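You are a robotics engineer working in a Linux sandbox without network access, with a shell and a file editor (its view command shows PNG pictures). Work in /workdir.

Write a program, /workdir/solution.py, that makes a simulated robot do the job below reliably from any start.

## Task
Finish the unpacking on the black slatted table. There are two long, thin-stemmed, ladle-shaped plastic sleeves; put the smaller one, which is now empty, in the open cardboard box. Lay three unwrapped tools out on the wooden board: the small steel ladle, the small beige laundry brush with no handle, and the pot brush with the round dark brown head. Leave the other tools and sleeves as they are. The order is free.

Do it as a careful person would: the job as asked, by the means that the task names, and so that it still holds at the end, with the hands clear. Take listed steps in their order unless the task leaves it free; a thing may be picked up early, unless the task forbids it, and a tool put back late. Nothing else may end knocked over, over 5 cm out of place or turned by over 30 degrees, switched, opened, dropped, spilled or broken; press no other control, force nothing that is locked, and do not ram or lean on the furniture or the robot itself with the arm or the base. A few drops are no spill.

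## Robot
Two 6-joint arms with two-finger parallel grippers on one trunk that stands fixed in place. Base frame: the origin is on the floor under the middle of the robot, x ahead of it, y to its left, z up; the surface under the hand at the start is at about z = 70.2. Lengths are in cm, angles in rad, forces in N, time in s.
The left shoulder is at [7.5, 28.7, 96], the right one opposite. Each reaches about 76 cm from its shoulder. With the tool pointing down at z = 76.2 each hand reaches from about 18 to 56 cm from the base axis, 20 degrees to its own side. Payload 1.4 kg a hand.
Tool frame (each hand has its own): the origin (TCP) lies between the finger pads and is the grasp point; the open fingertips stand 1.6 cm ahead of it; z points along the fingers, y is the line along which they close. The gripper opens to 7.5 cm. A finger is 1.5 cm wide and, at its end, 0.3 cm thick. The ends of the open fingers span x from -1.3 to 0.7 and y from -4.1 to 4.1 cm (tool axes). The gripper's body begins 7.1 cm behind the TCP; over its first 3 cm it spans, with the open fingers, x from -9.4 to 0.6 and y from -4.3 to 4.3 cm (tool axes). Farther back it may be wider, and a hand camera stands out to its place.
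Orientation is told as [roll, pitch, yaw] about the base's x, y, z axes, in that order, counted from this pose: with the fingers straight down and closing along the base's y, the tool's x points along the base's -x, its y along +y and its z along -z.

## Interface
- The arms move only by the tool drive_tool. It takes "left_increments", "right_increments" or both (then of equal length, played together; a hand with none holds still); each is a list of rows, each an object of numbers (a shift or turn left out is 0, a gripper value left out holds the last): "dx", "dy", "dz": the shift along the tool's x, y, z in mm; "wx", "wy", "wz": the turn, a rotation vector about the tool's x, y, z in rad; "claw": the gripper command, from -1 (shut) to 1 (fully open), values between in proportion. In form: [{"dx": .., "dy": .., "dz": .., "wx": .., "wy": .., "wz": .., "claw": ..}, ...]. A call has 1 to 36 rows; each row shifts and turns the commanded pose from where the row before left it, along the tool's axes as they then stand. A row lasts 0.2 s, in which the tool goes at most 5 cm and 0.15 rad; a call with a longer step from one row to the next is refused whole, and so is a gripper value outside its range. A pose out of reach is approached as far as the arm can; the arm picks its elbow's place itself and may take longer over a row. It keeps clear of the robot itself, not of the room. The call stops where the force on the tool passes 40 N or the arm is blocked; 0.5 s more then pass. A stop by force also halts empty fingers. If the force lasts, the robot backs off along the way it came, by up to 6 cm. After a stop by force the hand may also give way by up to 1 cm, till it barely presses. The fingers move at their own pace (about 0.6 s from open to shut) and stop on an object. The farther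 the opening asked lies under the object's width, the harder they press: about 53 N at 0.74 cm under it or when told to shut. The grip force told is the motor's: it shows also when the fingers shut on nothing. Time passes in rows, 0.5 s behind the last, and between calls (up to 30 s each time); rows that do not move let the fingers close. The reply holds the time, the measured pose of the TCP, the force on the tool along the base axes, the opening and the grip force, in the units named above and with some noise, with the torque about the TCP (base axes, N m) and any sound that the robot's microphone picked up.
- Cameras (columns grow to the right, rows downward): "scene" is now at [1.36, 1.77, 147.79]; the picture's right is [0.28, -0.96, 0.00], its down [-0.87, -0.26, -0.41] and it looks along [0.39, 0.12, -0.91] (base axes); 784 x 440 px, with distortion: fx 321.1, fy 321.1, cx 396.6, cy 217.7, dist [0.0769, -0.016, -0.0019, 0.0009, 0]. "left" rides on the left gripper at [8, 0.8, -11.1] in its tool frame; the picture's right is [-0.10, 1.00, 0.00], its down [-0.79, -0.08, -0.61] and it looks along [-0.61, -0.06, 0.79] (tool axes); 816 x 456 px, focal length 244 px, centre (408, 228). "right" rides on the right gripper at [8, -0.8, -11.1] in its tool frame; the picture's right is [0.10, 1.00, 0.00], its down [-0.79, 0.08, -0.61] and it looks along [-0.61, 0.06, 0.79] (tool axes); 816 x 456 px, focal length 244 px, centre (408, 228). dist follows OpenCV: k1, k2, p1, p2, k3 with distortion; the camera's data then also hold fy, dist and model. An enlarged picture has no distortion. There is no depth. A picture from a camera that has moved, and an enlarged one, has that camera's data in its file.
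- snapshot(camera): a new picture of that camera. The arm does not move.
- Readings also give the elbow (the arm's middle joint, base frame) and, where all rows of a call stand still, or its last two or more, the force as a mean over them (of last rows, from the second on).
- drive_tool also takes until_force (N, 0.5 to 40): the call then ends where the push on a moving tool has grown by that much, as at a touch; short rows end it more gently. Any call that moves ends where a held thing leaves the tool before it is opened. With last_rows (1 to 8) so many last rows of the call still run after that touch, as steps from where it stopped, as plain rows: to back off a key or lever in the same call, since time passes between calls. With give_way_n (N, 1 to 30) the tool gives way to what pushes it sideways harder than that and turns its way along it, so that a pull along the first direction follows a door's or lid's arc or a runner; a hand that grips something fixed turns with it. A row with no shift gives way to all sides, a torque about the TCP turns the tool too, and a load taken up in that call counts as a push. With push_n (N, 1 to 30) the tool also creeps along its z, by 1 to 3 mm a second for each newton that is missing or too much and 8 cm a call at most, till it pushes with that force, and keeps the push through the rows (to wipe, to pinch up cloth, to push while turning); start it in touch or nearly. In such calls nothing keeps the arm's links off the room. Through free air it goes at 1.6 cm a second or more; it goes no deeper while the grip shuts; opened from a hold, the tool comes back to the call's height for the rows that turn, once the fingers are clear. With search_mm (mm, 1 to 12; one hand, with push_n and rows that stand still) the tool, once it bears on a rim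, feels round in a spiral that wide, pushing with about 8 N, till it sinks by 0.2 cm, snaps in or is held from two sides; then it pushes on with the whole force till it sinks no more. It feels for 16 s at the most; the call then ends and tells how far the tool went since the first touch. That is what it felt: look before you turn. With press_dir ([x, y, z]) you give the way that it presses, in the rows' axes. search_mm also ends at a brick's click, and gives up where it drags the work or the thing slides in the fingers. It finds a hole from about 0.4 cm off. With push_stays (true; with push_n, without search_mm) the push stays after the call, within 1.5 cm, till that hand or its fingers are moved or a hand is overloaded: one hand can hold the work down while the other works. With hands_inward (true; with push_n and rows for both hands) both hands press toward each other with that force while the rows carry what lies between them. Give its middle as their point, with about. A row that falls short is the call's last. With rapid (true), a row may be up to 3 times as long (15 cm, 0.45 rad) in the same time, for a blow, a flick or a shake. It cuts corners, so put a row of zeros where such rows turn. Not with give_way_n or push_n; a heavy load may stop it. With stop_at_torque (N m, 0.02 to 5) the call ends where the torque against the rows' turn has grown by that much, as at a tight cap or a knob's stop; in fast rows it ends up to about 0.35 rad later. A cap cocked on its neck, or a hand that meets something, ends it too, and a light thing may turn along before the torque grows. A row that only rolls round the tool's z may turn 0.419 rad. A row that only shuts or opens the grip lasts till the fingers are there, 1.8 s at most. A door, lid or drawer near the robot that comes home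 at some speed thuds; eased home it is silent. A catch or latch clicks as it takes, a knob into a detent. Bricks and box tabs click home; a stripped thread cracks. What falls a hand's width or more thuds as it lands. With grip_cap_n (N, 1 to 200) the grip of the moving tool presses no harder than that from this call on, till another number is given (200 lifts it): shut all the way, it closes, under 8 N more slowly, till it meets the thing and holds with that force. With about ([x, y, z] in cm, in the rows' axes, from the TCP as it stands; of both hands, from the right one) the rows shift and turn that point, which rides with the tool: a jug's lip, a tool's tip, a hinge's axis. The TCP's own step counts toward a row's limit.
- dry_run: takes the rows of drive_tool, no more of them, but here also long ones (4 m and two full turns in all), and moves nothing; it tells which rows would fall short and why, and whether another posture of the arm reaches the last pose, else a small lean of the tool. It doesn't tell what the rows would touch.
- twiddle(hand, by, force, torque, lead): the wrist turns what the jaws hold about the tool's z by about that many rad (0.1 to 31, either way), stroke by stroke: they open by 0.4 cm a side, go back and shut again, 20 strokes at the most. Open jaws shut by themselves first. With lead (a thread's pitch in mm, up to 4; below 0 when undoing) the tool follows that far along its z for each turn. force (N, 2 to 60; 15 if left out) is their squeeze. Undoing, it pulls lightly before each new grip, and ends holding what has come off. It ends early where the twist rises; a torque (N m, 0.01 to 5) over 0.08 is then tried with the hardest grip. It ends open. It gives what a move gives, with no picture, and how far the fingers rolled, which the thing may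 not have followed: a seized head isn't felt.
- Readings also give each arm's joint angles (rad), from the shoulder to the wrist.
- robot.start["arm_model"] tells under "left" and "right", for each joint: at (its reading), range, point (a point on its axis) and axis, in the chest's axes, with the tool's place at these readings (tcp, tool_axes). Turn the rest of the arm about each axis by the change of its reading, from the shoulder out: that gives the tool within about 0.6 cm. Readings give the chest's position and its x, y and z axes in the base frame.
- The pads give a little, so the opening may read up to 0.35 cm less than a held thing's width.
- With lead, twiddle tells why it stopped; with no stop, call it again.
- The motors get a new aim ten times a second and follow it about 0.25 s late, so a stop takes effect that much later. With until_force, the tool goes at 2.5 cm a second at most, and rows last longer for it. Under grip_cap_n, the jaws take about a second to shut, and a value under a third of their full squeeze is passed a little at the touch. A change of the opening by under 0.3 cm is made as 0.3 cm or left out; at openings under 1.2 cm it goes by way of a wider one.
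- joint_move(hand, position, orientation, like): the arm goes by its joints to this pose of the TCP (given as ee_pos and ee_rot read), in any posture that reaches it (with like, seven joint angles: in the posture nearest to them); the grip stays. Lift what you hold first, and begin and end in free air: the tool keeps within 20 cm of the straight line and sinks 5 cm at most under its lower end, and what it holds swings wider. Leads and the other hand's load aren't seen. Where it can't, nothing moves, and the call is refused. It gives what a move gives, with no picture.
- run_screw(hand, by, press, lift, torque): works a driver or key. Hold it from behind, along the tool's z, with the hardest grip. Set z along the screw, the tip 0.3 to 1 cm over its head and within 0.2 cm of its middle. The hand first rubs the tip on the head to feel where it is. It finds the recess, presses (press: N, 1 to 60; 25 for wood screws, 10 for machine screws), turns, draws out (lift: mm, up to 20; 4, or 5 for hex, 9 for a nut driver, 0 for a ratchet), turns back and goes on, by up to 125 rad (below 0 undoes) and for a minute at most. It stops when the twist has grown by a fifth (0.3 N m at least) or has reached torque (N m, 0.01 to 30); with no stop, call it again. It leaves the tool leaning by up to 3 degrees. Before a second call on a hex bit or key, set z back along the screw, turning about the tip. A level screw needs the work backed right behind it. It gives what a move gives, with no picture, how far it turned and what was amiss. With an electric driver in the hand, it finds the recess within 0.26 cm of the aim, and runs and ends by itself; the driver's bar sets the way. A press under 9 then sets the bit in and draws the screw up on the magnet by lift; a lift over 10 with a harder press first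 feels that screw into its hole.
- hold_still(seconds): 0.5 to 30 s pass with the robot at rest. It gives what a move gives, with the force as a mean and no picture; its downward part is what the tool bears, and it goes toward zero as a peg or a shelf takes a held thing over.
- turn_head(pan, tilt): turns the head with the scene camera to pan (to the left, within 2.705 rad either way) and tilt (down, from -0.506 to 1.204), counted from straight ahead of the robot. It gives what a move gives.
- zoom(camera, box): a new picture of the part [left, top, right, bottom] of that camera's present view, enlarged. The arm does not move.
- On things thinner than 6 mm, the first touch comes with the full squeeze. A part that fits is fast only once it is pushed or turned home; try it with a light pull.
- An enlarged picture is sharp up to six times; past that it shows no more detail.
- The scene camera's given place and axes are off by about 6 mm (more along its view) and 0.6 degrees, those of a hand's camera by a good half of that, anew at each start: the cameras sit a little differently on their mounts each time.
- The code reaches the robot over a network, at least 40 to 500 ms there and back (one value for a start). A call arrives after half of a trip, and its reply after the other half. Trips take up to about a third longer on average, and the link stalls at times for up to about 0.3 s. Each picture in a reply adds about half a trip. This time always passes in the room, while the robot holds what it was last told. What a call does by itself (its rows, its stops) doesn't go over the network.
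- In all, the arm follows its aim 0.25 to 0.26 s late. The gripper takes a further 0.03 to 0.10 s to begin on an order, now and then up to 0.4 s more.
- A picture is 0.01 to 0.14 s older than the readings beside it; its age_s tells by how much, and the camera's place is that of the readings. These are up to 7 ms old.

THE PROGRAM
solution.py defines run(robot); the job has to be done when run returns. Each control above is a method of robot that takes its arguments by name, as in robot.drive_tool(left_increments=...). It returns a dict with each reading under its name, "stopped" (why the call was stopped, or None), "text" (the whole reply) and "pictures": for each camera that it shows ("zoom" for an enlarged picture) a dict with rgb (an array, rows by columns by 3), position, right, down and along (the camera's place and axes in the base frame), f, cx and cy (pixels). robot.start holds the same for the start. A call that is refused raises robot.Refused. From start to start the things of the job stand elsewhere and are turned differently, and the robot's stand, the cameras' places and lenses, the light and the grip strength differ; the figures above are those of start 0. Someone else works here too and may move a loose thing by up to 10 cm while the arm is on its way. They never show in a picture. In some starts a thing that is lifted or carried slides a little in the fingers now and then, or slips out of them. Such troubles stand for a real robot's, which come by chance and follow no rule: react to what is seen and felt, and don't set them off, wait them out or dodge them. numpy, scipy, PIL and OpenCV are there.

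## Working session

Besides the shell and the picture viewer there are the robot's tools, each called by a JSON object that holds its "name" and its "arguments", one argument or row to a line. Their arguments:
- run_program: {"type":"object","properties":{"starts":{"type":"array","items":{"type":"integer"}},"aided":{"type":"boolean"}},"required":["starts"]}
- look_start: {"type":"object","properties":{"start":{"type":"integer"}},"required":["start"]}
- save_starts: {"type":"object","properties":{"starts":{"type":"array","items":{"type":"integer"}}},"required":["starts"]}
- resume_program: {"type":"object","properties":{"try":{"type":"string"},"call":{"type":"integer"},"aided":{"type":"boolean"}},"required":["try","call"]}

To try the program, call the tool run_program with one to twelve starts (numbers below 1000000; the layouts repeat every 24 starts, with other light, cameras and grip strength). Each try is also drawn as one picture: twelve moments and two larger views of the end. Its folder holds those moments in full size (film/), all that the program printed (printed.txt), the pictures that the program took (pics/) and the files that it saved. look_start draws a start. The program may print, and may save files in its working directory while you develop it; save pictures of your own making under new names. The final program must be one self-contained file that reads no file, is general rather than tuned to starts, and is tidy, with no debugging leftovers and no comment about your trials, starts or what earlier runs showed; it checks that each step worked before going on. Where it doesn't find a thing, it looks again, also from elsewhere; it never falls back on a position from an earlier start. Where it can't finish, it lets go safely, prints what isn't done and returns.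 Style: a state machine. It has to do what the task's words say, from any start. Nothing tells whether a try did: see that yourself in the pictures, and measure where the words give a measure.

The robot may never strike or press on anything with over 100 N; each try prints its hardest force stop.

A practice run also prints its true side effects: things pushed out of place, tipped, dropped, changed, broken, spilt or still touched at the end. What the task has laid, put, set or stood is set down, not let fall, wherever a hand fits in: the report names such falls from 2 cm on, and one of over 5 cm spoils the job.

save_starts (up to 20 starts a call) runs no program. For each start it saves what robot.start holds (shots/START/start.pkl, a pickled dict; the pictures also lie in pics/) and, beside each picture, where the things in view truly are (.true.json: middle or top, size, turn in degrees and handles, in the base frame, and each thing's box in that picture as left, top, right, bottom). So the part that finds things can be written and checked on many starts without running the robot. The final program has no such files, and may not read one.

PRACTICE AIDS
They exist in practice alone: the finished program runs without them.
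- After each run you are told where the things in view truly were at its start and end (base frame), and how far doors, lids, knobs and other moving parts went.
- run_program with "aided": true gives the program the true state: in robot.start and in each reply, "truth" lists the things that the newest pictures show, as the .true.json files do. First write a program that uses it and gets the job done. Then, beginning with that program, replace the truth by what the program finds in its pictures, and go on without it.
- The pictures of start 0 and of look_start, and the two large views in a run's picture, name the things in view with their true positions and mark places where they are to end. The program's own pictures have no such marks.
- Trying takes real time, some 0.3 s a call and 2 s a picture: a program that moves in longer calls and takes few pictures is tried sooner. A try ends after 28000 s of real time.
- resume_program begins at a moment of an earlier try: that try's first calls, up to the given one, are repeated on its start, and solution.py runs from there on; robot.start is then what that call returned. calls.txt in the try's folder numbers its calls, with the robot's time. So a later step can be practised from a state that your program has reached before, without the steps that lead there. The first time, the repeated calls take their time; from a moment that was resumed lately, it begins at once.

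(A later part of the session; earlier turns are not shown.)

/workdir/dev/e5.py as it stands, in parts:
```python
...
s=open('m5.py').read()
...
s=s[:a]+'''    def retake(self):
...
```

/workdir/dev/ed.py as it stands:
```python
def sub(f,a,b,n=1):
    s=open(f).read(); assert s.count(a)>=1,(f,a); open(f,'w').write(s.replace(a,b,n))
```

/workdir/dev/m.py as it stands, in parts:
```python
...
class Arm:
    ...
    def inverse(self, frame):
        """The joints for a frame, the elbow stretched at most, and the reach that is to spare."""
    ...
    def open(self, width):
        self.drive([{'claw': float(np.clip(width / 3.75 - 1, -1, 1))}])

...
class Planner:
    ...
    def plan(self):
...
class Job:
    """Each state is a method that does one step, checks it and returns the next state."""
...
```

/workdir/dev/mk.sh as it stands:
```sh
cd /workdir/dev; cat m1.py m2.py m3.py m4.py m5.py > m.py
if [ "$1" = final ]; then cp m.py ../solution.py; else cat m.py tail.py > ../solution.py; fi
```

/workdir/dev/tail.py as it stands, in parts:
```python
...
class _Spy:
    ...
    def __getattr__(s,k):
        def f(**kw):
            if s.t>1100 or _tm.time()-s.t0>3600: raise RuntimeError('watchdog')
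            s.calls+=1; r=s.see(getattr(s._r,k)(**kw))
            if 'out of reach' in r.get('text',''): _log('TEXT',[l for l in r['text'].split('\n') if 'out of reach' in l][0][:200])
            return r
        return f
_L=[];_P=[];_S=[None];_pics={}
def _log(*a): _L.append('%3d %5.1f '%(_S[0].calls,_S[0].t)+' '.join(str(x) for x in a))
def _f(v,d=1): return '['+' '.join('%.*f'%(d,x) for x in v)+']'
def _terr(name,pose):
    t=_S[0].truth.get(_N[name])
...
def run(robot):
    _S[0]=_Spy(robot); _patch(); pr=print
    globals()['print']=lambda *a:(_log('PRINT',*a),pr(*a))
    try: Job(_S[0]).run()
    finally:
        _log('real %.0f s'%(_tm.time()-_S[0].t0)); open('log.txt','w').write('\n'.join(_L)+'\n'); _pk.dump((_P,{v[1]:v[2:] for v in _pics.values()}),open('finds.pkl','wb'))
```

View /workdir/runs/057_start79/film.png

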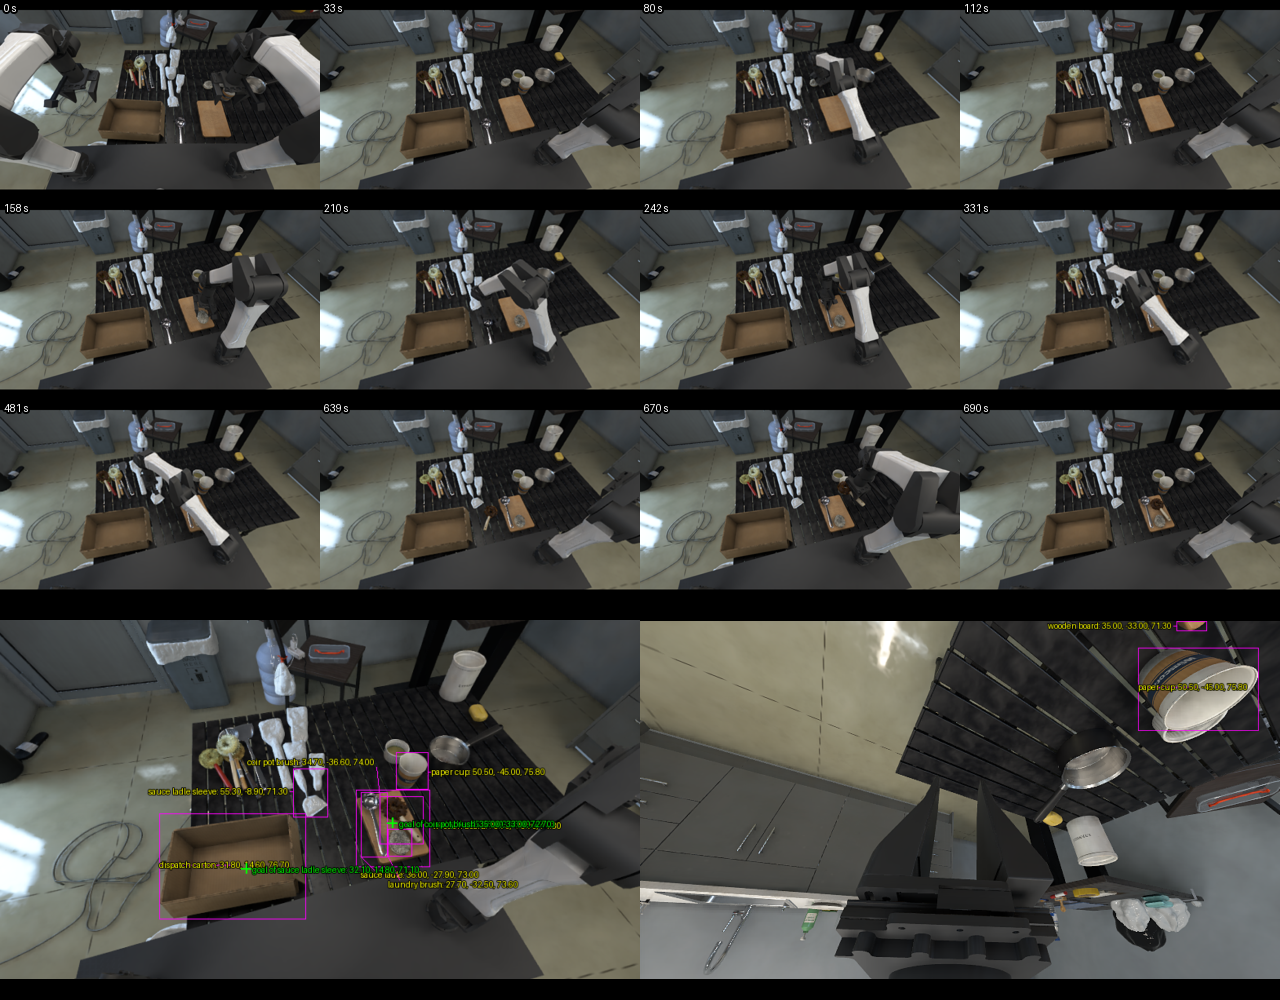

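View /workdir/runs/057_start78/film.png

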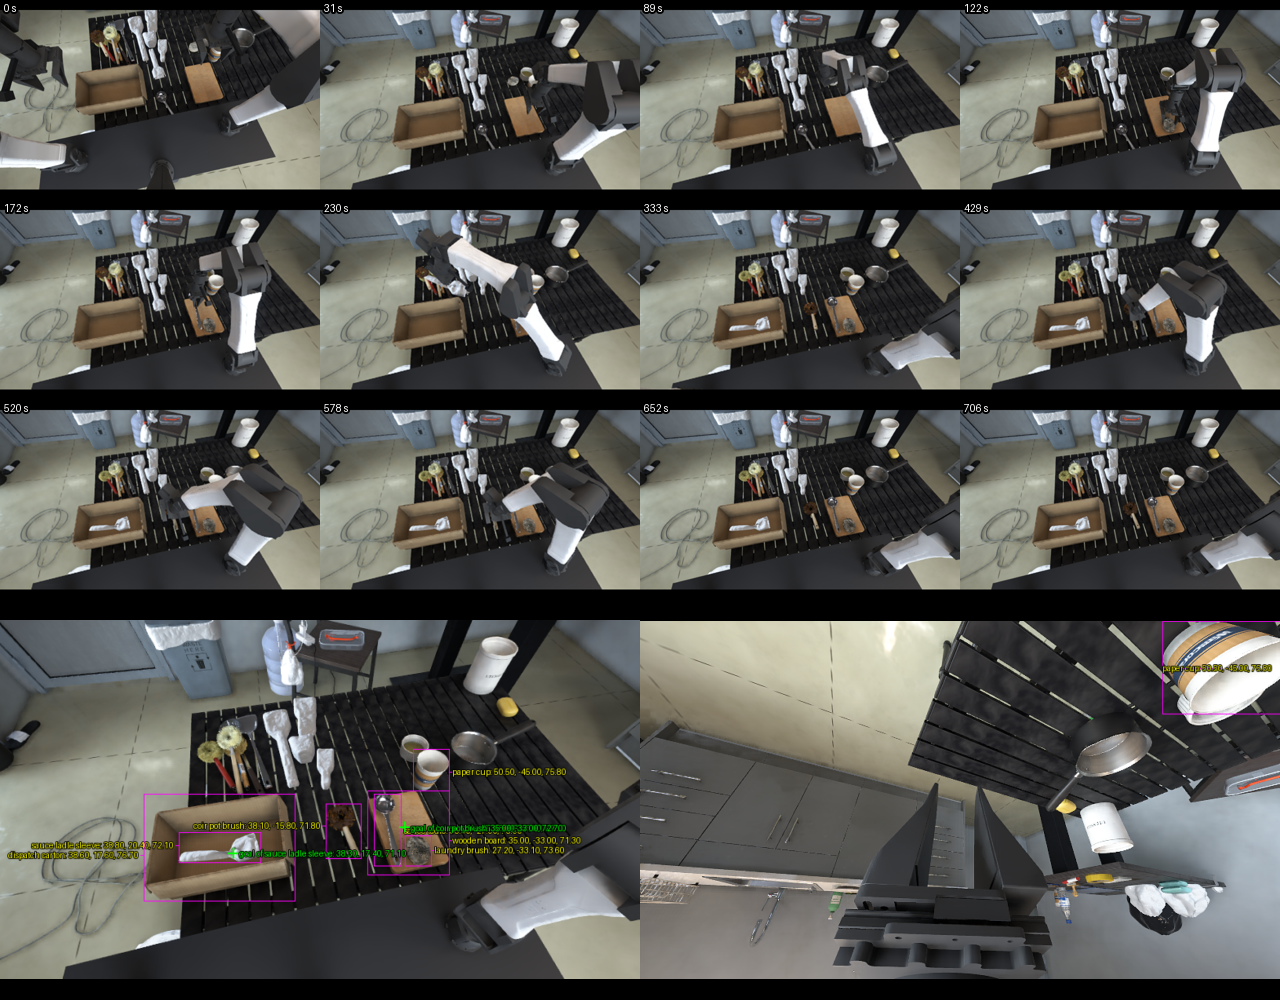

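View /workdir/runs/057_start86/film.png

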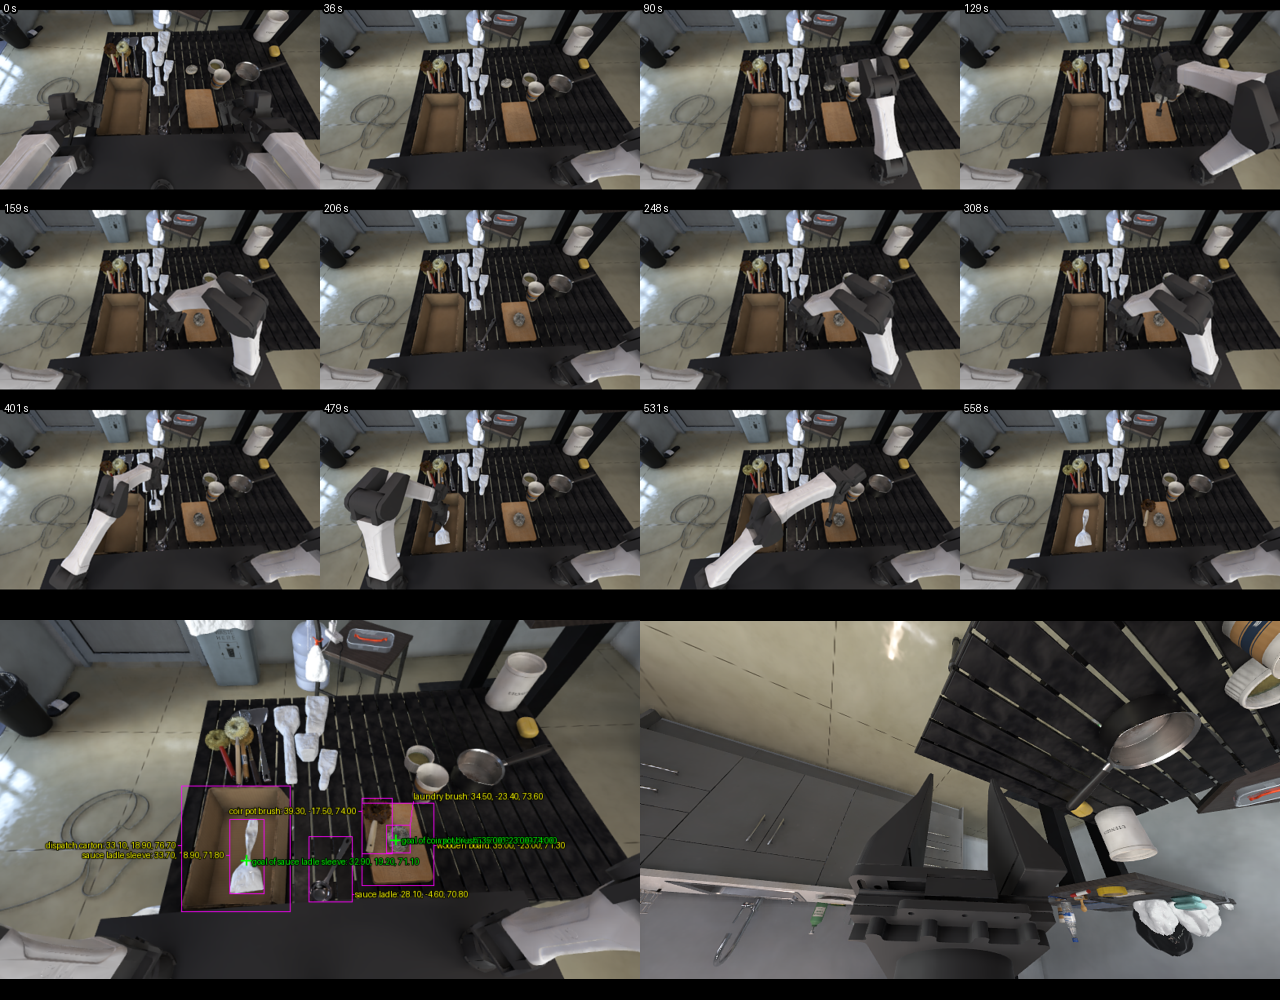

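```bash
cd /workdir/dev; for i in 1 2 3 4 5; do cp m$i.py bak57_m$i.py; done
python3 - <<'E'
from ed import sub
sub('tail.py',"""            if 'out of reach' in r.get('text',''): _log('TEXT',[l for l in r['text'].split('\\n') if 'out of reach' in l][0][:200])
""","""            if 'out of reach' in r.get('text',''): _log('TEXT',[l for l in r['text'].split('\\n') if 'out of reach' in l][0][:300])
            h=next((h for h in('left','right') if h+'_increments' in kw or kw.get('hand')==h),None)
            if h:
                a=next(a for a in _J[0].arms if a.hand==h); _C.append((s.calls,k,kw,{x:y for x,y in r.items() if x not in('pictures','truth')},a.aim))
                if r.get('stopped') or 'out of reach' in r.get('text',''): _log('STOP',h,'pos',_f(r[h+'_ee_pos']),'F',_f(r[h+'_force']),'q',_f(r[h+'_joint angles'],2),'aim',_f(a.aim[0]),_f(a.inverse(a.aim)[0],2),'open',r[h+'_opening'])
""")
sub('tail.py',"_L=[];_P=[];","_L=[];_P=[];_C=[];_J=[None];")
sub('tail.py',"    try: Job(_S[0]).run()","    try: _J[0]=Job(_S[0]); _J[0].run()")
sub('tail.py',"open('finds.pkl','wb'))","open('finds.pkl','wb')); _pk.dump(_C,open('calls.pkl','wb'))")
E
sh mk.sh; cd ..; python3 -c "import solution"; cat dev/br.sh dev/lg.sh; cat dev/m2.py
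```

```text
# brief
grep -E "plan|PRINT|swing|MOVED|real|shut|TEXT|SHIFT|SCOUT|head \[" /workdir/runs/$1/log.txt | sed 's/  */ /g' | cut -c1-${2:-190}
# usage: lg.sh run from to  (call range)
awk -v a=${2:-0} -v b=${3:-9999} '$1>=a && $1<=b' /workdir/runs/$1/log.txt | grep -v "head \(board\|box\|cup\)" | sed 's/off tool-xy\/z/off/; s/  */ /g' | cut -c1-${4:-150}
# ------------------------------------------------------------------ vision

OUTLINE_POINTS = 120


def project(picture, points):
    offset = np.asarray(points, float) - picture['position']
    depth = offset @ picture['along']
    depth = np.where(depth > 0.5, depth, np.nan)
    x, y = offset @ picture['right'] / depth, offset @ picture['down'] / depth
    if picture.get('dist') is not None:
        r2 = x * x + y * y
        gain = 1 + picture['dist'][0] * r2 + picture['dist'][1] * r2 * r2
        x, y = x * gain, y * gain
    pixels = [picture['cx'] + picture['f'] * x, picture['cy'] + picture.get('fy', picture['f']) * y]
    return np.nan_to_num(np.stack(pixels, -1), nan=-1e4)


def flatten(eye, points, z):
    """Where the sight lines through the points meet the level z."""
    drop = np.maximum(eye[2] - points[..., 2:], 1)
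    return eye[:2] + (points[..., :2] - eye[:2]) * (eye[2] - z) / drop


def reposed(picture, pivot, rotation, shift):
    """The same picture with its camera turned about a pivot and shifted."""
    camera = {key: rotation @ picture[key] for key in ('right', 'down', 'along')}
    return {**picture, **camera, 'position': pivot + rotation @ (picture['position'] - pivot) + shift}


def blotted(picture, points, radius):
    """The same picture with balls about these points marked as not to be looked at."""
    clear = picture['clear'].copy()
    sizes = picture['f'] * radius / np.linalg.norm(points - picture['position'], axis=1)
    for pixel, size in zip(np.round(project(picture, points)).astype(int).tolist(), sizes):
        cv2.circle(clear, pixel, int(size) + 1, 0, -1)
    return {**picture, 'clear': clear}


def colour_cast(rgb):
    """The camera's tint, from the dark greys that fill most of any view."""
    pixels = rgb[::4, ::4].reshape(-1, 3).astype(np.float32)
    value = pixels.mean(1)
    grey = (value > 15) & (value < 60) & (np.ptp(pixels, axis=1) < 0.35 * value)
    return np.median(pixels[grey] / value[grey, None], 0) if grey.sum() > 50 else np.ones(3, np.float32)


def looks(rgb, grain):
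    """How much each pixel looks like each material, from 0 to 1."""
    red, green, blue = np.moveaxis(rgb, -1, 0)
    value = rgb.mean(-1)
    warm = (red - blue) / (red + blue + 6)
    brown = ramp(abs(2 * green - red - blue) / (red + blue + 6), 0.24, 0.14)
    plain = ramp(warm, 0.24, 0.15)
    pale = ramp(np.log(value + 8), np.log(28), np.log(170)) * plain
    return {'wood': ramp(warm, 0.08, 0.26) * brown,
            'dark': ramp(warm, 0.15, 0.33) * brown * ramp(value, 85, 55),
            'white': ramp(value, 70, 170) * plain,
            'pale': pale,
            'napped': 0.75 * pale * (1 + grain),
            'grainy': grain * plain}


def slope(image, blur):
    """The gradient as complex numbers, about 1 long at a step from 0 to 1."""
    image = cv2.GaussianBlur(image.astype(np.float32), (0, 0), blur)
    return (cv2.Scharr(image, -1, 1, 0) + 1j * cv2.Scharr(image, -1, 0, 1)) * np.float32(blur / 12.8)


def speckle(rgb):
    """How much fine grain, running no one way, there is about each pixel, from 0 to 1."""
    step = slope(np.sqrt(rgb.mean(-1) + 8), 0.7) ** 2
    real, imaginary, energy = (cv2.GaussianBlur(k, (0, 0), 2.2) for k in (step.real, step.imag, abs(step)))
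    grain = np.sqrt(np.maximum(energy - np.hypot(real, imaginary), 0))
    return ramp(grain / np.median(grain), 1.5, 3.2)


def fill_hull(image, points, value):
    cv2.fillConvexPoly(image, cv2.convexHull(np.round(points).astype(np.int32)), value)


class Map:
    """Pictures from one viewpoint, laid flat on the level z; columns run along x, rows along y."""

    FAINTEST = {'rings': 0.1, 'lines': 0.035}    # steel has no colour of its own, only edges

    def __init__(self, pictures, low, high, z, cell):
        self.low, self.z, self.cell, self.eye = np.asarray(low, float), z, cell, pictures[0]['position']
        self.size = tuple(int(n) for n in np.ceil((high - self.low) / cell))
        xs, ys = (self.low[k] + (np.arange(2 * self.size[k]) - 0.5) * cell / 2 for k in (0, 1))
        grid = np.stack(np.broadcast_arrays(xs[None], ys[:, None], z), -1)
        self.fine = np.zeros(grid.shape, np.float32)
        seen, grain = np.zeros(grid.shape[:2], bool), np.zeros(grid.shape[:2], np.float32)
        for picture in pictures:
            pixels = project(picture, grid).astype(np.float32)
            shown = cv2.remap(picture['clear'], pixels, None, cv2.INTER_LINEAR) == 255
            self.fine[shown] = cv2.remap(picture['rgb'], pixels, None, cv2.INTER_LINEAR)[shown] / picture['cast']
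            grain[shown] = cv2.remap(picture['grain'], pixels, None, cv2.INTER_LINEAR)[shown]
            seen |= shown
        if self.eye[2] > PLATE[2]:
            seen &= (abs(flatten(self.eye, grid, PLATE[2])) > np.add(PLATE[:2], 0.5)).any(-1)
        self.seen = cv2.erode(seen[::2, ::2].astype(np.float32), np.ones((3, 3)))
        self.rgb = self.shrink(self.fine)
        self.looks = looks(self.rgb, self.shrink(grain))

    def shrink(self, image):
        return cv2.resize(image, self.size, interpolation=cv2.INTER_AREA)

    def cells(self, points):
        return (flatten(self.eye, points, self.z) - self.low) / self.cell

    def edges(self, look, blur):
        """Edge directions at even strength; doubled in angle where either side may be the brighter."""
        if look in self.looks:
            step = slope(self.looks[look], blur)
            return step * self.seen / np.hypot(abs(step), 0.12)
        step = slope(np.log(self.fine.max(-1) + 12), 0.6) ** 2
        real, imaginary, energy = (cv2.GaussianBlur(self.shrink(k), (0, 0), 0.6 * blur)
                                   for k in (step.real, step.imag, abs(step)))
        return (real + 1j * imaginary) * self.seen / (energy + self.FAINTEST[look] ** 2)

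    def sheen(self, bright):
        """Glare on the table: steeply viewed grey cells that the largest dark stretch fades into."""
        value = np.log(cv2.medianBlur(self.rgb.max(-1), 5) + 10)
        smooth = cv2.morphologyEx(value, cv2.MORPH_GRADIENT, np.ones((3, 3))) < 0.25
        offsets = np.moveaxis(np.indices(value.shape)[::-1], 0, -1) * self.cell + self.low - self.eye[:2]
        steep = np.linalg.norm(offsets, axis=-1) < 0.6 * (self.eye[2] - self.z)
        smooth &= steep & (self.seen > 0) & (self.looks['wood'] < 0.2)
        patches = cv2.connectedComponents(np.uint8(smooth), connectivity=4)[1]
        return patches == np.bincount(patches[smooth & ~bright], minlength=1).argmax()

    def stencils(self, name, pose):
        """The thing's silhouette for each of its looks, and the cell in them that marks its place."""
        outlines = [(look, self.cells(pose.outward(points))) for look, points in MODELS[name].parts]
        origin = np.round((pose.at[:2] - self.low) / self.cell)
        every = np.vstack([outline for _, outline in outlines] + [origin])
        corner = np.floor(every.min(0)) - 5
        size = tuple(int(n) for n in np.ceil(every.max(0)) + 5 - corner)
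        masks = {look: np.zeros((4 * size[1], 4 * size[0]), np.float32) for look, _ in outlines}
        for (look, outline), other in product(outlines, masks):
            fill_hull(masks[other], (outline - corner) * 4 + 1.5, float(other == look))
        masks = {look: cv2.resize(mask, size, interpolation=cv2.INTER_AREA) for look, mask in masks.items()}
        return masks, tuple(int(n) for n in origin - corner)

    def likeness(self, name, pose, edges, blur):
        """How well the silhouette fits with the thing shifted to each cell, from 0 to 1."""
        masks, anchor = self.stencils(name, pose)

        def overlap(image, stencil):
            return cv2.filter2D(image, -1, stencil, anchor=anchor, borderType=cv2.BORDER_CONSTANT)

        score = 1
        for look, mask in masks.items():
            if look == 'rings':
                mask = ramp(cv2.distanceTransform(np.uint8(mask > 0.3), cv2.DIST_L2, 5) * self.cell, 0, 1.3)
            rim = slope(mask, blur)
            length = abs(rim)
            if look in self.looks:
                shown = np.maximum(overlap(self.seen, mask), 0.5 * mask.sum())
                score = score * ramp(overlap(self.looks[look] * self.seen, mask) / shown, 0, MODELS[name].fill)
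            else:
                rim = rim * rim / (length + 1e-6)
            fit = overlap(edges[look].real, rim.real) + overlap(edges[look].imag, rim.imag)
            shown = np.maximum(overlap(self.seen, length), (0.45 if look == 'lines' else 0.7) * length.sum())
            score = score * np.maximum(fit, 0) / shown
        return score ** (1 / len(masks))

    def match(self, name, guess, yaws, reach, count=1, blur=1.0):
        """The best fitting poses within reach of a guess, as (score, pose)."""
        edges = {look: self.edges(look, blur) for look, _ in MODELS[name].parts}
        scores = np.array([self.likeness(name, guess._replace(yaw=yaw), edges, blur) for yaw in yaws])
        origin = np.round((guess.at[:2] - self.low) / self.cell)
        dy, dx = (np.indices(scores.shape[1:]) - origin[::-1, None, None]) * self.cell
        best = np.where(np.hypot(dx, dy) <= reach, scores.max(0), -1)
        found = []
        for _ in range(count):
            k = np.unravel_index(best.argmax(), best.shape)
            yaw = wrap(yaws[scores[:, k[0], k[1]].argmax()])
            found.append((float(best[k]), guess._replace(x=guess.x + dx[k], y=guess.y + dy[k], yaw=yaw)))
            best[np.hypot(dx - dx[k], dy - dy[k]) < 4] = -1
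        return found


def corners_of(name):
    return np.vstack([points for _, points in MODELS[name].parts])


def map_around(pictures, name, pose, margin, cell):
    points = pose.outward(corners_of(name))
    z = points[:, 2].mean()
    outline = np.vstack([flatten(pictures[0]['position'], points, z), pose.at[:2]])
    low, high = np.maximum(outline.min(0), pose.at[:2] - 35), np.minimum(outline.max(0), pose.at[:2] + 35)
    return Map(pictures, low - margin, high + margin, z, cell)


def refine(pictures, name, pose):
    """The best fit close to a pose, as (score, pose)."""
    scale = 1.5 if name in ('board', 'box') else 1
    spread = {'laundry brush': 3, 'cup': 0}.get(name, 1)
    for cell, reach, blur, turns in ((0.25, 2.5, 1, range(-12, 13, 3)), (0.1, 0.6, 1.5, range(-3, 4))):
        view = map_around(pictures, name, pose, reach + 3, cell * scale)
        yaws = np.unique(pose.yaw + np.radians(turns) * spread)
        score, pose = view.match(name, pose, yaws, reach, blur=blur)[0]
    return score, pose


def hunt(pictures, name, guess, reach):
    """The likeliest poses, turned any way, within reach of a guess."""
    model = MODELS[name]
    view = map_around(pictures, name, guess, reach + 8, model.cell)
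    yaws = np.arange(0, model.period, 0.35 if name == 'laundry brush' else 0.105)
    return [pose for _, pose in view.match(name, guess, yaws, reach, count=4)]


def shows_in_box(pictures, box):
    """Whether white shows in the box's mouth: the soft sleeve, however it has folded."""
    sight = pictures[0]['position'] - box.outward([0, 0, BOX[2]])
    doubt = 0.3 + pictures[0]['sway'] * sight @ sight / max(sight[2], 0.1)
    if doubt > 5:
        return False
    rim = box.outward(oblong(BOX[2], BOX[0] - doubt, BOX[1] - doubt))
    view = Map(pictures, rim[:, :2].min(0), rim[:, :2].max(0), rim[0, 2], 0.3)
    mouth = np.zeros_like(view.seen)
    fill_hull(mouth, view.cells(rim), 1.0)
    colours = view.rgb[view.seen * mouth > 0]
    if not len(colours):
        return False
    (red, _, blue), value = colours.T, colours.mean(1)
    white = (red - blue < 0.08 * (red + blue + 6)) & (value > 1.3 * np.median(value))
    return white.sum() * view.cell ** 2 > 8


def sample(image, pixels):
    return map_coordinates(image, [pixels[..., 1], pixels[..., 0]], order=1)


def warmth(picture):
    red, _, blue = np.moveaxis(cv2.GaussianBlur(picture['rgb'] / picture['cast'], (0, 0), 0.7), -1, 0)
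    return 3.7 * (red - blue) / (red + blue + 60)


def outline_edges(picture, parts, pose, search):
    """Points on a thing's outline (in its own frame), the pixels within `search` of each where it
    really ends, and the outline's normals there."""
    found = []
    for look, corners in parts:
        outline = project(picture, pose.outward(corners)).astype(np.float32)
        order = cv2.convexHull(outline, returnPoints=False)[:, 0]
        order = np.r_[order, order[0]]
        along = np.r_[0, np.cumsum(np.linalg.norm(np.diff(outline[order], axis=0), axis=1))]
        even = np.linspace(0, along[-1], OUTLINE_POINTS, endpoint=False)
        points = np.column_stack([np.interp(even, along, column) for column in corners[order].T])
        pixels = project(picture, pose.outward(points))
        normals = (np.roll(pixels, -1, 0) - np.roll(pixels, 1, 0)) @ [[0, -1], [1, 0]]
        normals /= np.linalg.norm(normals, axis=1, keepdims=True) + 1e-9
        lines = pixels[:, None] + np.arange(-search, search + 0.1, 0.25)[:, None] * normals[:, None]
        image = warmth(picture) if look == 'wood' else cv2.GaussianBlur(
            looks(cv2.blur(picture['rgb'] / picture['cast'], (3, 3)), picture['grain'])[look], (0, 0), 0.8)
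        fall = -np.gradient(sample(image, lines), axis=1)
        good = sample(picture['clear'], lines).all(1) & (fall.max(1) > 0.02)
        found.append((points[good], lines[np.arange(len(lines)), fall.argmax(1)][good], normals[good]))
    return [np.vstack(column) for column in zip(*found)]


def edge_offsets(picture, pose, edges):
    points, pixels, normals = edges
    return ((project(picture, pose.outward(points)) - pixels) * normals).sum(1)


def edge_misfits(picture, pose, edges, search):
    """How far the outline lies from the edges found, with strays counting for little."""
    off = edge_offsets(picture, pose, edges)
    return np.sign(off) * search / 12 * np.sqrt(np.log1p((4 * off / search) ** 2))


def fit_in_space(picture, name, guess, play):
    """Fit a thing's place, and within some play its height and tilt, to one picture from close by."""
    spread = np.array([2, 2, 0.1, play, play / 13])

    def misfits(values):
        return np.r_[edge_misfits(picture, Pose(*values), edges, search), (values - guess[:5]) / spread]

    best = 0.45, None
    for aside, parts in product((0, -1.5, 1.5, -3, 3), GUISES[name]):
        pose = Pose(*guess.outward([0, aside, 0])[:2], *guess[2:])
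        for search in (24, 16, 16, 10, 10, 6, 4):
            edges = outline_edges(picture, parts, pose, search)
            pose = Pose(*least_squares(misfits, pose[:5], x_scale=spread).x)
        met = abs(edge_offsets(picture, pose, outline_edges(picture, parts, pose, 8))) < 3
        best = max(best, (met.sum() / OUTLINE_POINTS / len(parts), pose), key=lambda fit: fit[0])
        if best[0] > 0.7 or best[1] and parts is GUISES[name][-1]:
            break
    return best[1]


def swing_of_pot_brush(picture, pose, place):
    """By what angle the brush has swung down about the fingers, and where along it they now hold it."""
    red, _, blue = np.moveaxis(cv2.blur(picture['rgb'] / picture['cast'], (5, 5)), -1, 0)
    coir = ((ramp((red - blue) / (red + blue + 6), 0.24, 0.36) - 0.35) * (picture['clear'] > 0))[::2, ::2]
    pivot, head = pose.outward([place, 0, 1.6]), MODELS['pot brush'].parts[1][1]

    def fit(option):
        angle, held_at = option
        mask = np.zeros(coir.shape, np.float32)
        points = pivot + (head - [held_at, 0, 1.6]) @ attitude(pose.yaw, pose.pitch - angle).T
        fill_hull(mask, project(picture, points) / 2, 1.0)
        return (mask * coir).sum()

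    best = max(product(np.arange(0.6, 2.6, 0.07), np.arange(place, -8.6, -0.6)), key=fit)
    return best if fit(best) > 300 else (0.0, place)


def midway_of_fingers(picture, frame, opening):
    """How far to the side the middle between the fingertips shows against wood; 0 if it doesn't."""
    ys = np.arange(0, opening / 2 + 1, 0.02)
    ends = []
    for side in (1, -1):
        line = frame[0] + np.column_stack([0 * ys - 0.6, side * ys, 0 * ys + 1.6]) @ frame[1].T
        profile = sample(warmth(picture), project(picture, line))
        wood = np.median(profile[ys < opening / 2 - 0.8])
        ends.append(ys[np.argmax(profile < wood / 2)] if wood > 0.2 else 0)
    return (ends[0] - ends[1]) / 2 if abs(sum(ends) - opening) < 0.8 else 0.0
```

{"name": "run_program", "arguments": {
  "starts": [78,79,82,86],
  "aided": true
}}

```text
start 78: the program ran to its end; ended at 766 s after 374 calls; force stops 0; side effects: none; picture: runs/058_start78/film.png
truly, at the start (base frame, cm): sauce ladle sleeve middle [54.9, -8.5, 70.9]; dispatch carton middle [38.6, 17.6, 76.7], turned 88.0 degrees; sauce ladle middle [23.8, -9.9, 70.6], turned 20.0 degrees; wooden board middle [35.0, -33.0, 71.3], turned 0.0 degrees; laundry brush middle [60.6, -35.8, 71.4], turned -75.0 degrees; coir pot brush middle [72.7, 22.1, 74.6], turned 16.0 degrees; paper cup middle [50.5, -45.0, 75.8], turned -90.0 degrees
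truly, at the end (base frame, cm): sauce ladle sleeve middle [38.6, 18.9, 71.6]; dispatch carton middle [38.6, 17.6, 76.7], turned 88.0 degrees; sauce ladle middle [35.8, -28.0, 73.0], turned -6.0 degrees; wooden board middle [35.0, -33.0, 71.3], turned 0.0 degrees; laundry brush middle [27.9, -33.4, 73.6], turned 164.0 degrees; coir pot brush middle [38.7, -17.1, 71.8], turned 6.0 degrees; paper cup middle [50.5, -45.0, 75.8], turned -90.0 degrees
Interrupted in carry: stopped in row 8 (right hand): the held thing left the tool; the commanded pose is now the measured one
Interrupted in carry: stopped in row 5 (right hand): the held thing left the tool; the commanded pose is now the measured one
Interrupted in grasp: the fingers closed to 0.0 cm on the pot brush
Interrupted in grasp: the fingers closed to 0.0 cm on the pot brush
Interrupted in grasp: the fingers closed to 0.0 cm on the pot brush
Interrupted in grasp: the fingers closed to 0.0 cm on the pot brush
Interrupted in grasp: the fingers closed to 0.0 cm on the pot brush
Interrupted in grasp: the fingers closed to 0.0 cm on the pot brush
Not done: pot brush.

start 79: the program ran to its end; ended at 390 s after 204 calls; force stops 0; side effects: none; picture: runs/058_start79/film.png
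truly, at the start (base frame, cm): sauce ladle sleeve middle [54.9, -8.5, 70.9]; dispatch carton middle [31.8, 14.6, 76.7], turned -95.0 degrees; sauce ladle middle [24.1, -12.3, 70.6], turned -3.0 degrees; wooden board middle [35.0, -33.0, 71.3], turned 0.0 degrees; laundry brush middle [60.6, -35.8, 71.4], turned -68.0 degrees; coir pot brush middle [72.7, 22.1, 74.6], turned 16.0 degrees; paper cup middle [50.5, -45.0, 75.8], turned -90.0 degrees
truly, at the end (base frame, cm): sauce ladle sleeve middle [32.6, 13.6, 71.8]; dispatch carton middle [31.8, 14.6, 76.7], turned -95.0 degrees; sauce ladle middle [35.9, -27.8, 73.0], turned -6.0 degrees; wooden board middle [35.0, -33.0, 71.3], turned 0.0 degrees; laundry brush middle [26.9, -33.5, 73.6], turned -74.0 degrees; coir pot brush middle [37.8, -37.0, 74.0], turned 9.0 degrees; paper cup middle [50.5, -45.0, 75.8], turned -90.0 degrees
Done: the sleeve is in the box, the tools on the board.

start 82: the program ran to its end; ended at 461 s after 190 calls; force stops 1, the hardest at 60 N; side effects: none; picture: runs/058_start82/film.png
truly, at the start (base frame, cm): sauce ladle sleeve middle [54.9, 1.5, 70.9]; dispatch carton middle [26.9, 21.6, 76.7], turned 90.0 degrees; sauce ladle middle [27.4, -7.2, 70.8], turned -23.0 degrees; wooden board middle [35.0, -23.0, 71.3], turned 0.0 degrees; laundry brush middle [58.9, -17.7, 71.4], turned -113.0 degrees; coir pot brush middle [72.7, 32.1, 74.6], turned 16.0 degrees; paper cup middle [50.5, -35.0, 75.8], turned -90.0 degrees; burnt milk pan middle [57.0, -60.0, 75.1], turned -80.0 degrees; oil dish middle [63.5, -36.5, 72.5], turned -90.0 degrees
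truly, at the end (base frame, cm): sauce ladle sleeve middle [26.9, 21.9, 71.8]; dispatch carton middle [26.9, 21.6, 76.7], turned 90.0 degrees; sauce ladle middle [37.0, -17.5, 73.0], turned -6.0 degrees; wooden board middle [35.0, -23.0, 71.3], turned 0.0 degrees; laundry brush middle [28.4, -22.5, 73.6], turned 16.0 degrees; coir pot brush middle [35.5, -26.5, 74.0], turned 14.0 degrees
Interrupted in calibrate: the arm fell short
Interrupted in carry: stopped in row 36 (left hand): the force on the tool passed its limit at 60 N (the readings are from after the stop); the commanded pose is now the measured one
Done: the sleeve is in the box, the tools on the board.

start 86: the program ran to its end; ended at 371 s after 200 calls; force stops 0; side effects: none; picture: runs/058_start86/film.png
truly, at the start (base frame, cm): sauce ladle sleeve middle [54.9, 1.5, 70.9]; dispatch carton middle [33.1, 18.9, 76.7], turned -2.0 degrees; sauce ladle middle [28.1, -4.6, 70.8], turned 149.0 degrees; wooden board middle [35.0, -23.0, 71.3], turned 0.0 degrees; laundry brush middle [62.5, -21.0, 71.4], turned -68.0 degrees; coir pot brush middle [72.7, 32.1, 74.6], turned 16.0 degrees; paper cup middle [50.5, -35.0, 75.8], turned -90.0 degrees; oil dish middle [63.5, -36.5, 72.5], turned -90.0 degrees; burnt milk pan middle [57.0, -60.0, 75.1], turned -80.0 degrees
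truly, at the end (base frame, cm): sauce ladle sleeve middle [34.3, 17.5, 71.8]; dispatch carton middle [33.1, 18.9, 76.7], turned -2.0 degrees; sauce ladle middle [35.8, -18.2, 73.0], turned -173.0 degrees; wooden board middle [35.0, -23.0, 71.3], turned 0.0 degrees; laundry brush middle [34.2, -23.5, 73.6], turned -11.0 degrees; coir pot brush middle [38.4, -28.0, 74.0], turned 14.0 degrees
Done: the sleeve is in the box, the tools on the board.
```

```bash
cd /workdir/dev; sh br.sh 058_start78 170 | tail -22; grep -n "relay\|plan pot" ../runs/058_start78/log.txt | head -3; sh lg.sh 058_start78 225 290 170 | grep -v "head \(sleeve\|ladle\|laundry\)" | head -60
```

```text
229 488.6 shut 1.83
230 490.9 PRINT Interrupted in carry: stopped in row 5 (right hand): the held thing left the tool; the commanded pose is now the measured one
239 501.7 plan pot brush right merit 0.99 place -3.5 head 0 lean 10 -> [35.6 -37.3 14.1 72.4] cpu 0.4
253 535.3 shut 0.0
253 535.3 PRINT Interrupted in grasp: the fingers closed to 0.0 cm on the pot brush
261 544.5 plan pot brush right merit 0.99 place -3.5 head 0 lean 10 -> [35.6 -37.3 14.1 72.4] cpu 0.4
277 580.4 shut 0.0
277 580.4 PRINT Interrupted in grasp: the fingers closed to 0.0 cm on the pot brush
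285 589.6 plan pot brush right merit 0.99 place -3.5 head 0 lean 10 -> [35.6 -37.3 14.1 72.4] cpu 0.3
299 623.7 shut 0.0
299 623.7 PRINT Interrupted in grasp: the fingers closed to 0.0 cm on the pot brush
307 632.9 plan pot brush right merit 0.99 place -3.5 head 0 lean 10 -> [35.6 -37.3 14.1 72.4] cpu 0.4
321 666.7 shut 0.0
321 666.7 PRINT Interrupted in grasp: the fingers closed to 0.0 cm on the pot brush
329 675.8 plan pot brush right merit 0.99 place -3.5 head 0 lean 10 -> [35.6 -37.3 14.1 72.4] cpu 0.3
344 710.3 shut 0.0
344 710.3 PRINT Interrupted in grasp: the fingers closed to 0.0 cm on the pot brush
352 719.2 plan pot brush right merit 0.99 place -3.5 head 0 lean 10 -> [35.6 -37.3 14.1 72.4] cpu 0.3
366 753.6 shut 0.0
366 753.6 PRINT Interrupted in grasp: the fingers closed to 0.0 cm on the pot brush
374 762.5 PRINT Not done: pot brush.
374 762.5 real 1087 s
154:179 374.0   plan pot brush  left merit 1.47 place -3.5 head 0 lean 46 -> [38.0 -17.0 0.0 70.2] cpu 0.9
179:215 455.4   plan pot brush  right merit 0.99 place -3.5 head 0 lean 10 -> [35.6 -37.3 14.1 72.4] cpu 0.4
203:239 501.7   plan pot brush  right merit 0.99 place -3.5 head 0 lean 10 -> [35.6 -37.3 14.1 72.4] cpu 0.4
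225 481.5 settle [36.1 -16.5 75.8] off [0.07 0.06 0.01] rot [-0.1 0.1 -0.2] lag [0.0 0.1 0.3]
225 481.5 GRASP
228 486.5 settle [36.1 -16.5 72.4] off [0.07 0.05 -0.03] rot [-0.1 -0.0 0.2] lag [0.2 0.1 0.5]
229 488.6 shut 1.83
229 488.6 CARRY
230 490.9 STOP right pos [35.6 -16.8 76.7] F [0.8 0.0 -0.5] q [0.41 0.52 0.00 2.06 0.42 1.67 0.49] aim [32.2 -38.2 93.2] [-0.27 0.03 1.97 0.99 0.08 -0.53] open 0.0
230 490.9 PRINT Interrupted in carry: stopped in row 5 (right hand): the held thing left the tool; the commanded pose is now the measured one
230 490.9 RECOVER
233 496.4 SURVEY
239 501.7 find#84 head pot brush [0.47, 0.47] [38.9 -16.3 -4.3 70.2] err [0.3 0.3 2.7]
239 501.7 CHOOSE
239 501.7 plan pot brush right merit 0.99 place -3.5 head 0 lean 10 -> [35.6 -37.3 14.1 72.4] cpu 0.4
239 501.7 APPROACH
241 518.4 ALIGN
242 519.5 settle [35.4 -16.1 78.4] off [-0.17 -0.06 -0.25] rot [0.0 0.2 -0.1] lag [0.0 -0.0 0.3]
243 519.5 fit#85 [38.1 -16.8 -6.6 71.1 -1.9] err [-0.5 -0.2 0.4]
246 524.2 settle [34.7 -16.5 76.8] off [-0.06 -0.05 -0.16] rot [0.2 0.1 -0.0] lag [0.0 0.1 0.1]
247 524.2 fit#86 [37.7 -16.9 -7.0 71.3 -2.6] err [-0.9 -0.3 -0.0]
249 527.4 settle [34.4 -16.5 77.1] off [-0.09 0.01 0.04] rot [-0.1 -0.1 0.2] lag [-0.2 0.0 -0.2]
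249 527.4 GRASP
252 533.0 settle [34.4 -16.5 73.7] off [0.05 -0.01 -0.09] rot [-0.1 -0.1 0.0] lag [0.2 0.2 0.3]
253 535.3 shut 0.0
253 535.3 PRINT Interrupted in grasp: the fingers closed to 0.0 cm on the pot brush
253 535.3 RECOVER
255 539.0 SURVEY
261 544.5 find#93 head pot brush [0.53, 0.52] [38.8 -16.4 -4.0 70.2] err [0.2 0.2 2.0]
261 544.5 CHOOSE
261 544.5 plan pot brush right merit 0.99 place -3.5 head 0 lean 10 -> [35.6 -37.3 14.1 72.4] cpu 0.4
261 544.5 APPROACH
263 561.6 ALIGN
264 562.7 settle [35.3 -16.2 78.4] off [-0.00 0.02 -0.03] rot [-0.0 0.1 0.3] lag [0.3 0.0 0.5]
265 562.7 fit#94 [38.4 -17.0 -5.2 70.8 -1.8] err [-0.2 -0.4 0.8]
268 567.3 settle [35.0 -16.7 76.5] off [-0.02 -0.06 -0.19] rot [0.1 -0.0 0.0] lag [0.3 0.3 0.0]
269 567.3 fit#95 [38.1 -17.1 -6.1 71.1 -3.8] err [-0.5 -0.5 -0.1]
272 571.5 settle [34.8 -16.8 76.9] off [0.04 -0.09 -0.01] rot [0.0 -0.0 0.2] lag [-0.1 0.1 -0.3]
272 571.5 GRASP
276 577.9 settle [34.8 -16.8 73.5] off [-0.02 0.02 0.03] rot [0.0 0.1 -0.1] lag [-0.2 -0.1 0.1]
277 580.4 shut 0.0
277 580.4 PRINT Interrupted in grasp: the fingers closed to 0.0 cm on the pot brush
277 580.4 RECOVER
279 584.0 SURVEY
285 589.6 find#102 head pot brush [0.53, 0.53] [38.7 -16.5 -2.1 70.2] err [0.1 0.3 1.9]
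285 589.6 CHOOSE
285 589.6 plan pot brush right merit 0.99 place -3.5 head 0 lean 10 -> [35.6 -37.3 14.1 72.4] cpu 0.3
285 589.6 APPROACH
287 606.8 ALIGN
288 607.8 settle [35.2 -16.3 78.4] off [0.05 0.07 0.03] rot [-0.2 -0.1 0.0] lag [0.3 -0.1 0.3]
289 607.8 fit#103 [38.5 -17.1 -3.5 70.8 -1.2] err [-0.1 -0.3 0.5]
```

```bash
cd /workdir/dev; sh br.sh 058_start82 250;  grep -E "STOP|TEXT" ../runs/058_start82/log.txt | cut -c1-400
```

```text
 9 19.8 TEXT left hand out of reach, approached as far as the arm can: row 10 (row 10: the arm would meet the robot's body; short by 2.6 cm and 0.105 rad)
 9 19.8 PRINT Interrupted in calibrate: the arm fell short
 22 46.8 head [0.1 0.1 -0.3] [-0.31 -0.10 0.17] left[-0.00 0.08 -0.26][-0.7 1.2 1.3]0.21 right[0.11 -0.02 -0.13][-0.6 -3.2 0.1]-0.10 boarderr [-0.0 0.4 0.1] boxerr [-0.0 0.2 -0.2]
 27 46.8 plan laundry brush right merit 0.28 place 0.0 head 191 lean -20 -> [28.5 -22.6 -155.9 72.4] cpu 0.3
 42 103.5 shut 6.29
 60 137.8 plan ladle right merit 0.96 place 2.2 head 0 lean 0 -> [35.5 -17.4 -6.7 72.4] cpu 0.4
 72 164.2 shut 1.59
 86 188.7 plan sleeve left merit 0.44 place -2.0 head 0 lean 20 -> [26.9 23.4 75.5 70.8] cpu 0.0
102 224.3 shut pinch 0.16 58.6
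103 232.4 PRINT Interrupted in carry: stopped in row 36 (left hand): the force on the tool passed its limit at 60 N (the readings are from after the stop); the commanded pose is now the measured one
105 237.2 plan sleeve left merit 0.88 place -2.0 head 0 lean 20 -> [26.9 21.9 -90.2 70.8] cpu 0.0
130 338.2 plan pot brush left merit 1.48 place -3.5 head 0 lean 41 -> [38.0 -5.0 0.0 70.2] cpu 0.9
145 367.4 shut 1.86
148 381.9 swing#47 [0.0 -3.5] true tilt 1
163 405.9 plan pot brush right merit 0.99 place -3.5 head 0 lean 10 -> [35.0 -26.5 14.2 72.4] cpu 0.4
175 431.6 shut 1.86
178 440.9 swing#57 [0.0 -3.5] true tilt 1
190 458.8 PRINT Done: the sleeve is in the box, the tools on the board.
190 458.8 real 1401 s
  1   0.9 STOP left pos [24.1 31.4 87.4] F [-0.3 0.6 0.3] q [0.00 -0.91 0.00 2.86 0.50 1.59 -0.27] aim [23.9 31.4 87.3] [-0.00 -0.90 2.86 0.51 0.02 0.27] open 7.51
  9  19.8 TEXT left hand out of reach, approached as far as the arm can: row 10 (row 10: the arm would meet the robot's body; short by 2.6 cm and 0.105 rad)
  9  19.8 STOP left pos [16.9 44.0 85.7] F [0.5 3.4 0.6] q [-1.11 -0.58 0.00 2.76 0.57 1.18 -0.80] aim [19.6 24.7 95.5] [-0.37 -0.31 2.18 1.27 -0.00 0.00] open 5.0
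103 232.4 STOP left pos [40.0 10.6 100.4] F [-0.8 -1.0 0.0] q [0.52 0.43 0.00 1.18 1.42 1.82 1.22] aim [26.4 21.5 91.2] [-0.45 -0.16 2.22 1.13 0.33 -1.80] open 0.16
```

```bash
cd /workdir/runs; python3 - <<'E'
import glob,re,os
for f in sorted(glob.glob('*/log.txt')):
    L=open(f).read().split('\n')
    out=[];on=False;plan=''
    for l in L:
        if 'plan sleeve' in l: plan=re.sub(r'\s+',' ',l.split('plan sleeve')[1].split('cpu')[0]); plan=re.sub(r'merit \S+ place \S+ ','',plan)
        if 'shut pinch' in l: on=True; out.append('P(%s)'%l.split('pinch')[1].strip())
        if on and 'PRINT Interrupted' in l:
            m=re.search(r'in (\w+): stopped in row (\d+).*?(limit at \d+|left the tool|blocked)',l); out.append('%s r%s %s'%m.groups() if m else l[-40:])
        if on and ('SURVEY' in l): on=False
    if out and int(f[:3])>=40: print(f[:-8],plan.split('->')[0],' '.join(out))
E
```

```text
041_start15  right head 0 lean 20  P(0.22 4.4)
041_start19  right head 0 lean 20  P(0.2 2.7)
041_start21  right head 0 lean 28  P(0.19 3.8)
041_start28  right head 0 lean 28  P(0.17 55.1)
041_start29  left head 0 lean 41  P(0.21 3.0)
041_start37  right head 0 lean 20  P(0.22 2.6) set_down r3 left the tool
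045_start26  right head 0 lean 20  P(0.21 3.2)
045_start30  right head 0 lean 28  P(0.18 3.7)
045_start31  right head 0 lean 10  P(0.22 4.0)
045_start32  left head 0 lean 41  P(0.2 3.8)
045_start33  left head 0 lean 20  P(0.22 1.7)
045_start34  left head 0 lean 28  P(0.2 3.7)
045_start35  right head 0 lean 35  P(0.18 4.1)
045_start36  right head 0 lean 20  P(0.21 3.0)
045_start37  right head 0 lean 20  P(0.22 3.5)
045_start38  left head 0 lean 20  P(0.17 55.7)
045_start39  right head 0 lean 10  P(0.18 2.9)
045_start41  right head 0 lean 10  P(0.2 5.8)
048_start39  right head 0 lean 10  P(0.22 3.8)
048_start42  right head 0 lean 35  P(0.16 51.9)
048_start43  right head 0 lean 20  P(0.19 3.4)
048_start44  right head 0 lean 35  P(0.2 2.8)
048_start45  right head 0 lean 28  P(0.21 2.0)
048_start46  right head 0 lean 28  P(0.19 3.8)
048_start47  left head 0 lean 28  P(0.15 57.2)
048_start48  right head 0 lean 28  P(0.2 3.3)
048_start50  right head 0 lean 20  P(0.2 3.5)
048_start51  right head 0 lean 28  P(0.21 3.9)
048_start52  right head 0 lean 35  P(0.2 3.5)
048_start53  left head 0 lean 41  P(0.16 50.4)
050_start44  right head 0 lean 35  P(0.2 3.1)
050_start48  right head 0 lean 28  P(0.17 53.3)
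050_start54  right head 0 lean 28  P(0.23 1.6)
050_start55  right head 0 lean 10  P(0.2 3.9)
050_start56  left head 0 lean 46  P(0.18 50.1)
050_start57  left head 0 lean 20  P(0.17 54.0)
050_start58  left head 0 lean 20  P(0.2 1.5)
050_start59  right head 0 lean 35  P(0.18 4.2)
050_start60  right head 0 lean 20  P(0.17 52.3)
050_start61  right head 0 lean 20  P(0.2 2.9)
050_start62  left head 0 lean 20  P(0.2 3.4)
050_start63  right head 0 lean 10  P(0.16 52.0)
052_start1  right head 180 lean 0  P(0.2 3.3)
053_start65  right head 0 lean 10  P(0.16 59.9)
053_start66  right head 0 lean 41  P(0.2 1.7)
053_start67  right head 0 lean 20  P(0.21 3.2)
053_start68  right head 0 lean 35  P(0.2 3.6)
053_start69  left head 0 lean 46  P(0.16 54.7)
053_start70  right head 0 lean 35  P(0.21 3.6)
053_start71  left head 0 lean 28  P(0.18 3.8)
053_start72  right head 0 lean 35  P(0.2 3.7)
053_start74  left head 0 lean 28  P(0.22 4.0)
053_start75  right head 0 lean 20  P(0.2 1.5)
053_start76  right head 0 lean 28  P(0.18 2.2) carry r2 left the tool
053_start77  left head 0 lean 41  P(0.17 49.7)
055_start25  right head 180 lean 0  P(0.2 3.9)
055_start49  right head 180 lean 0  P(0.2 3.7) carry r11 left the tool
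055_start73  right head 180 lean 20  P(0.19 3.2) e sleeve does not come down to its place e sleeve does not come down to its place
055_start97  right head 180 lean 0  P(0.2 3.8) carry r31 left the tool
056_start25  right head 180 lean 0  P(0.2 2.3)
056_start49  right head 180 lean 0  P(0.2 3.0)
056_start73  right head 180 lean 0  P(0.19 4.7)
056_start97  right head 180 lean 0  P(0.2 3.9)
058_start78  right head 0 lean 10  P(0.16 56.8)
058_start79  right head 0 lean 10  P(0.2 3.3)
058_start82  left head 0 lean 20  P(0.16 58.6) carry r36 limit at 60
058_start86  left head 0 lean 20  P(0.18 55.6)
```

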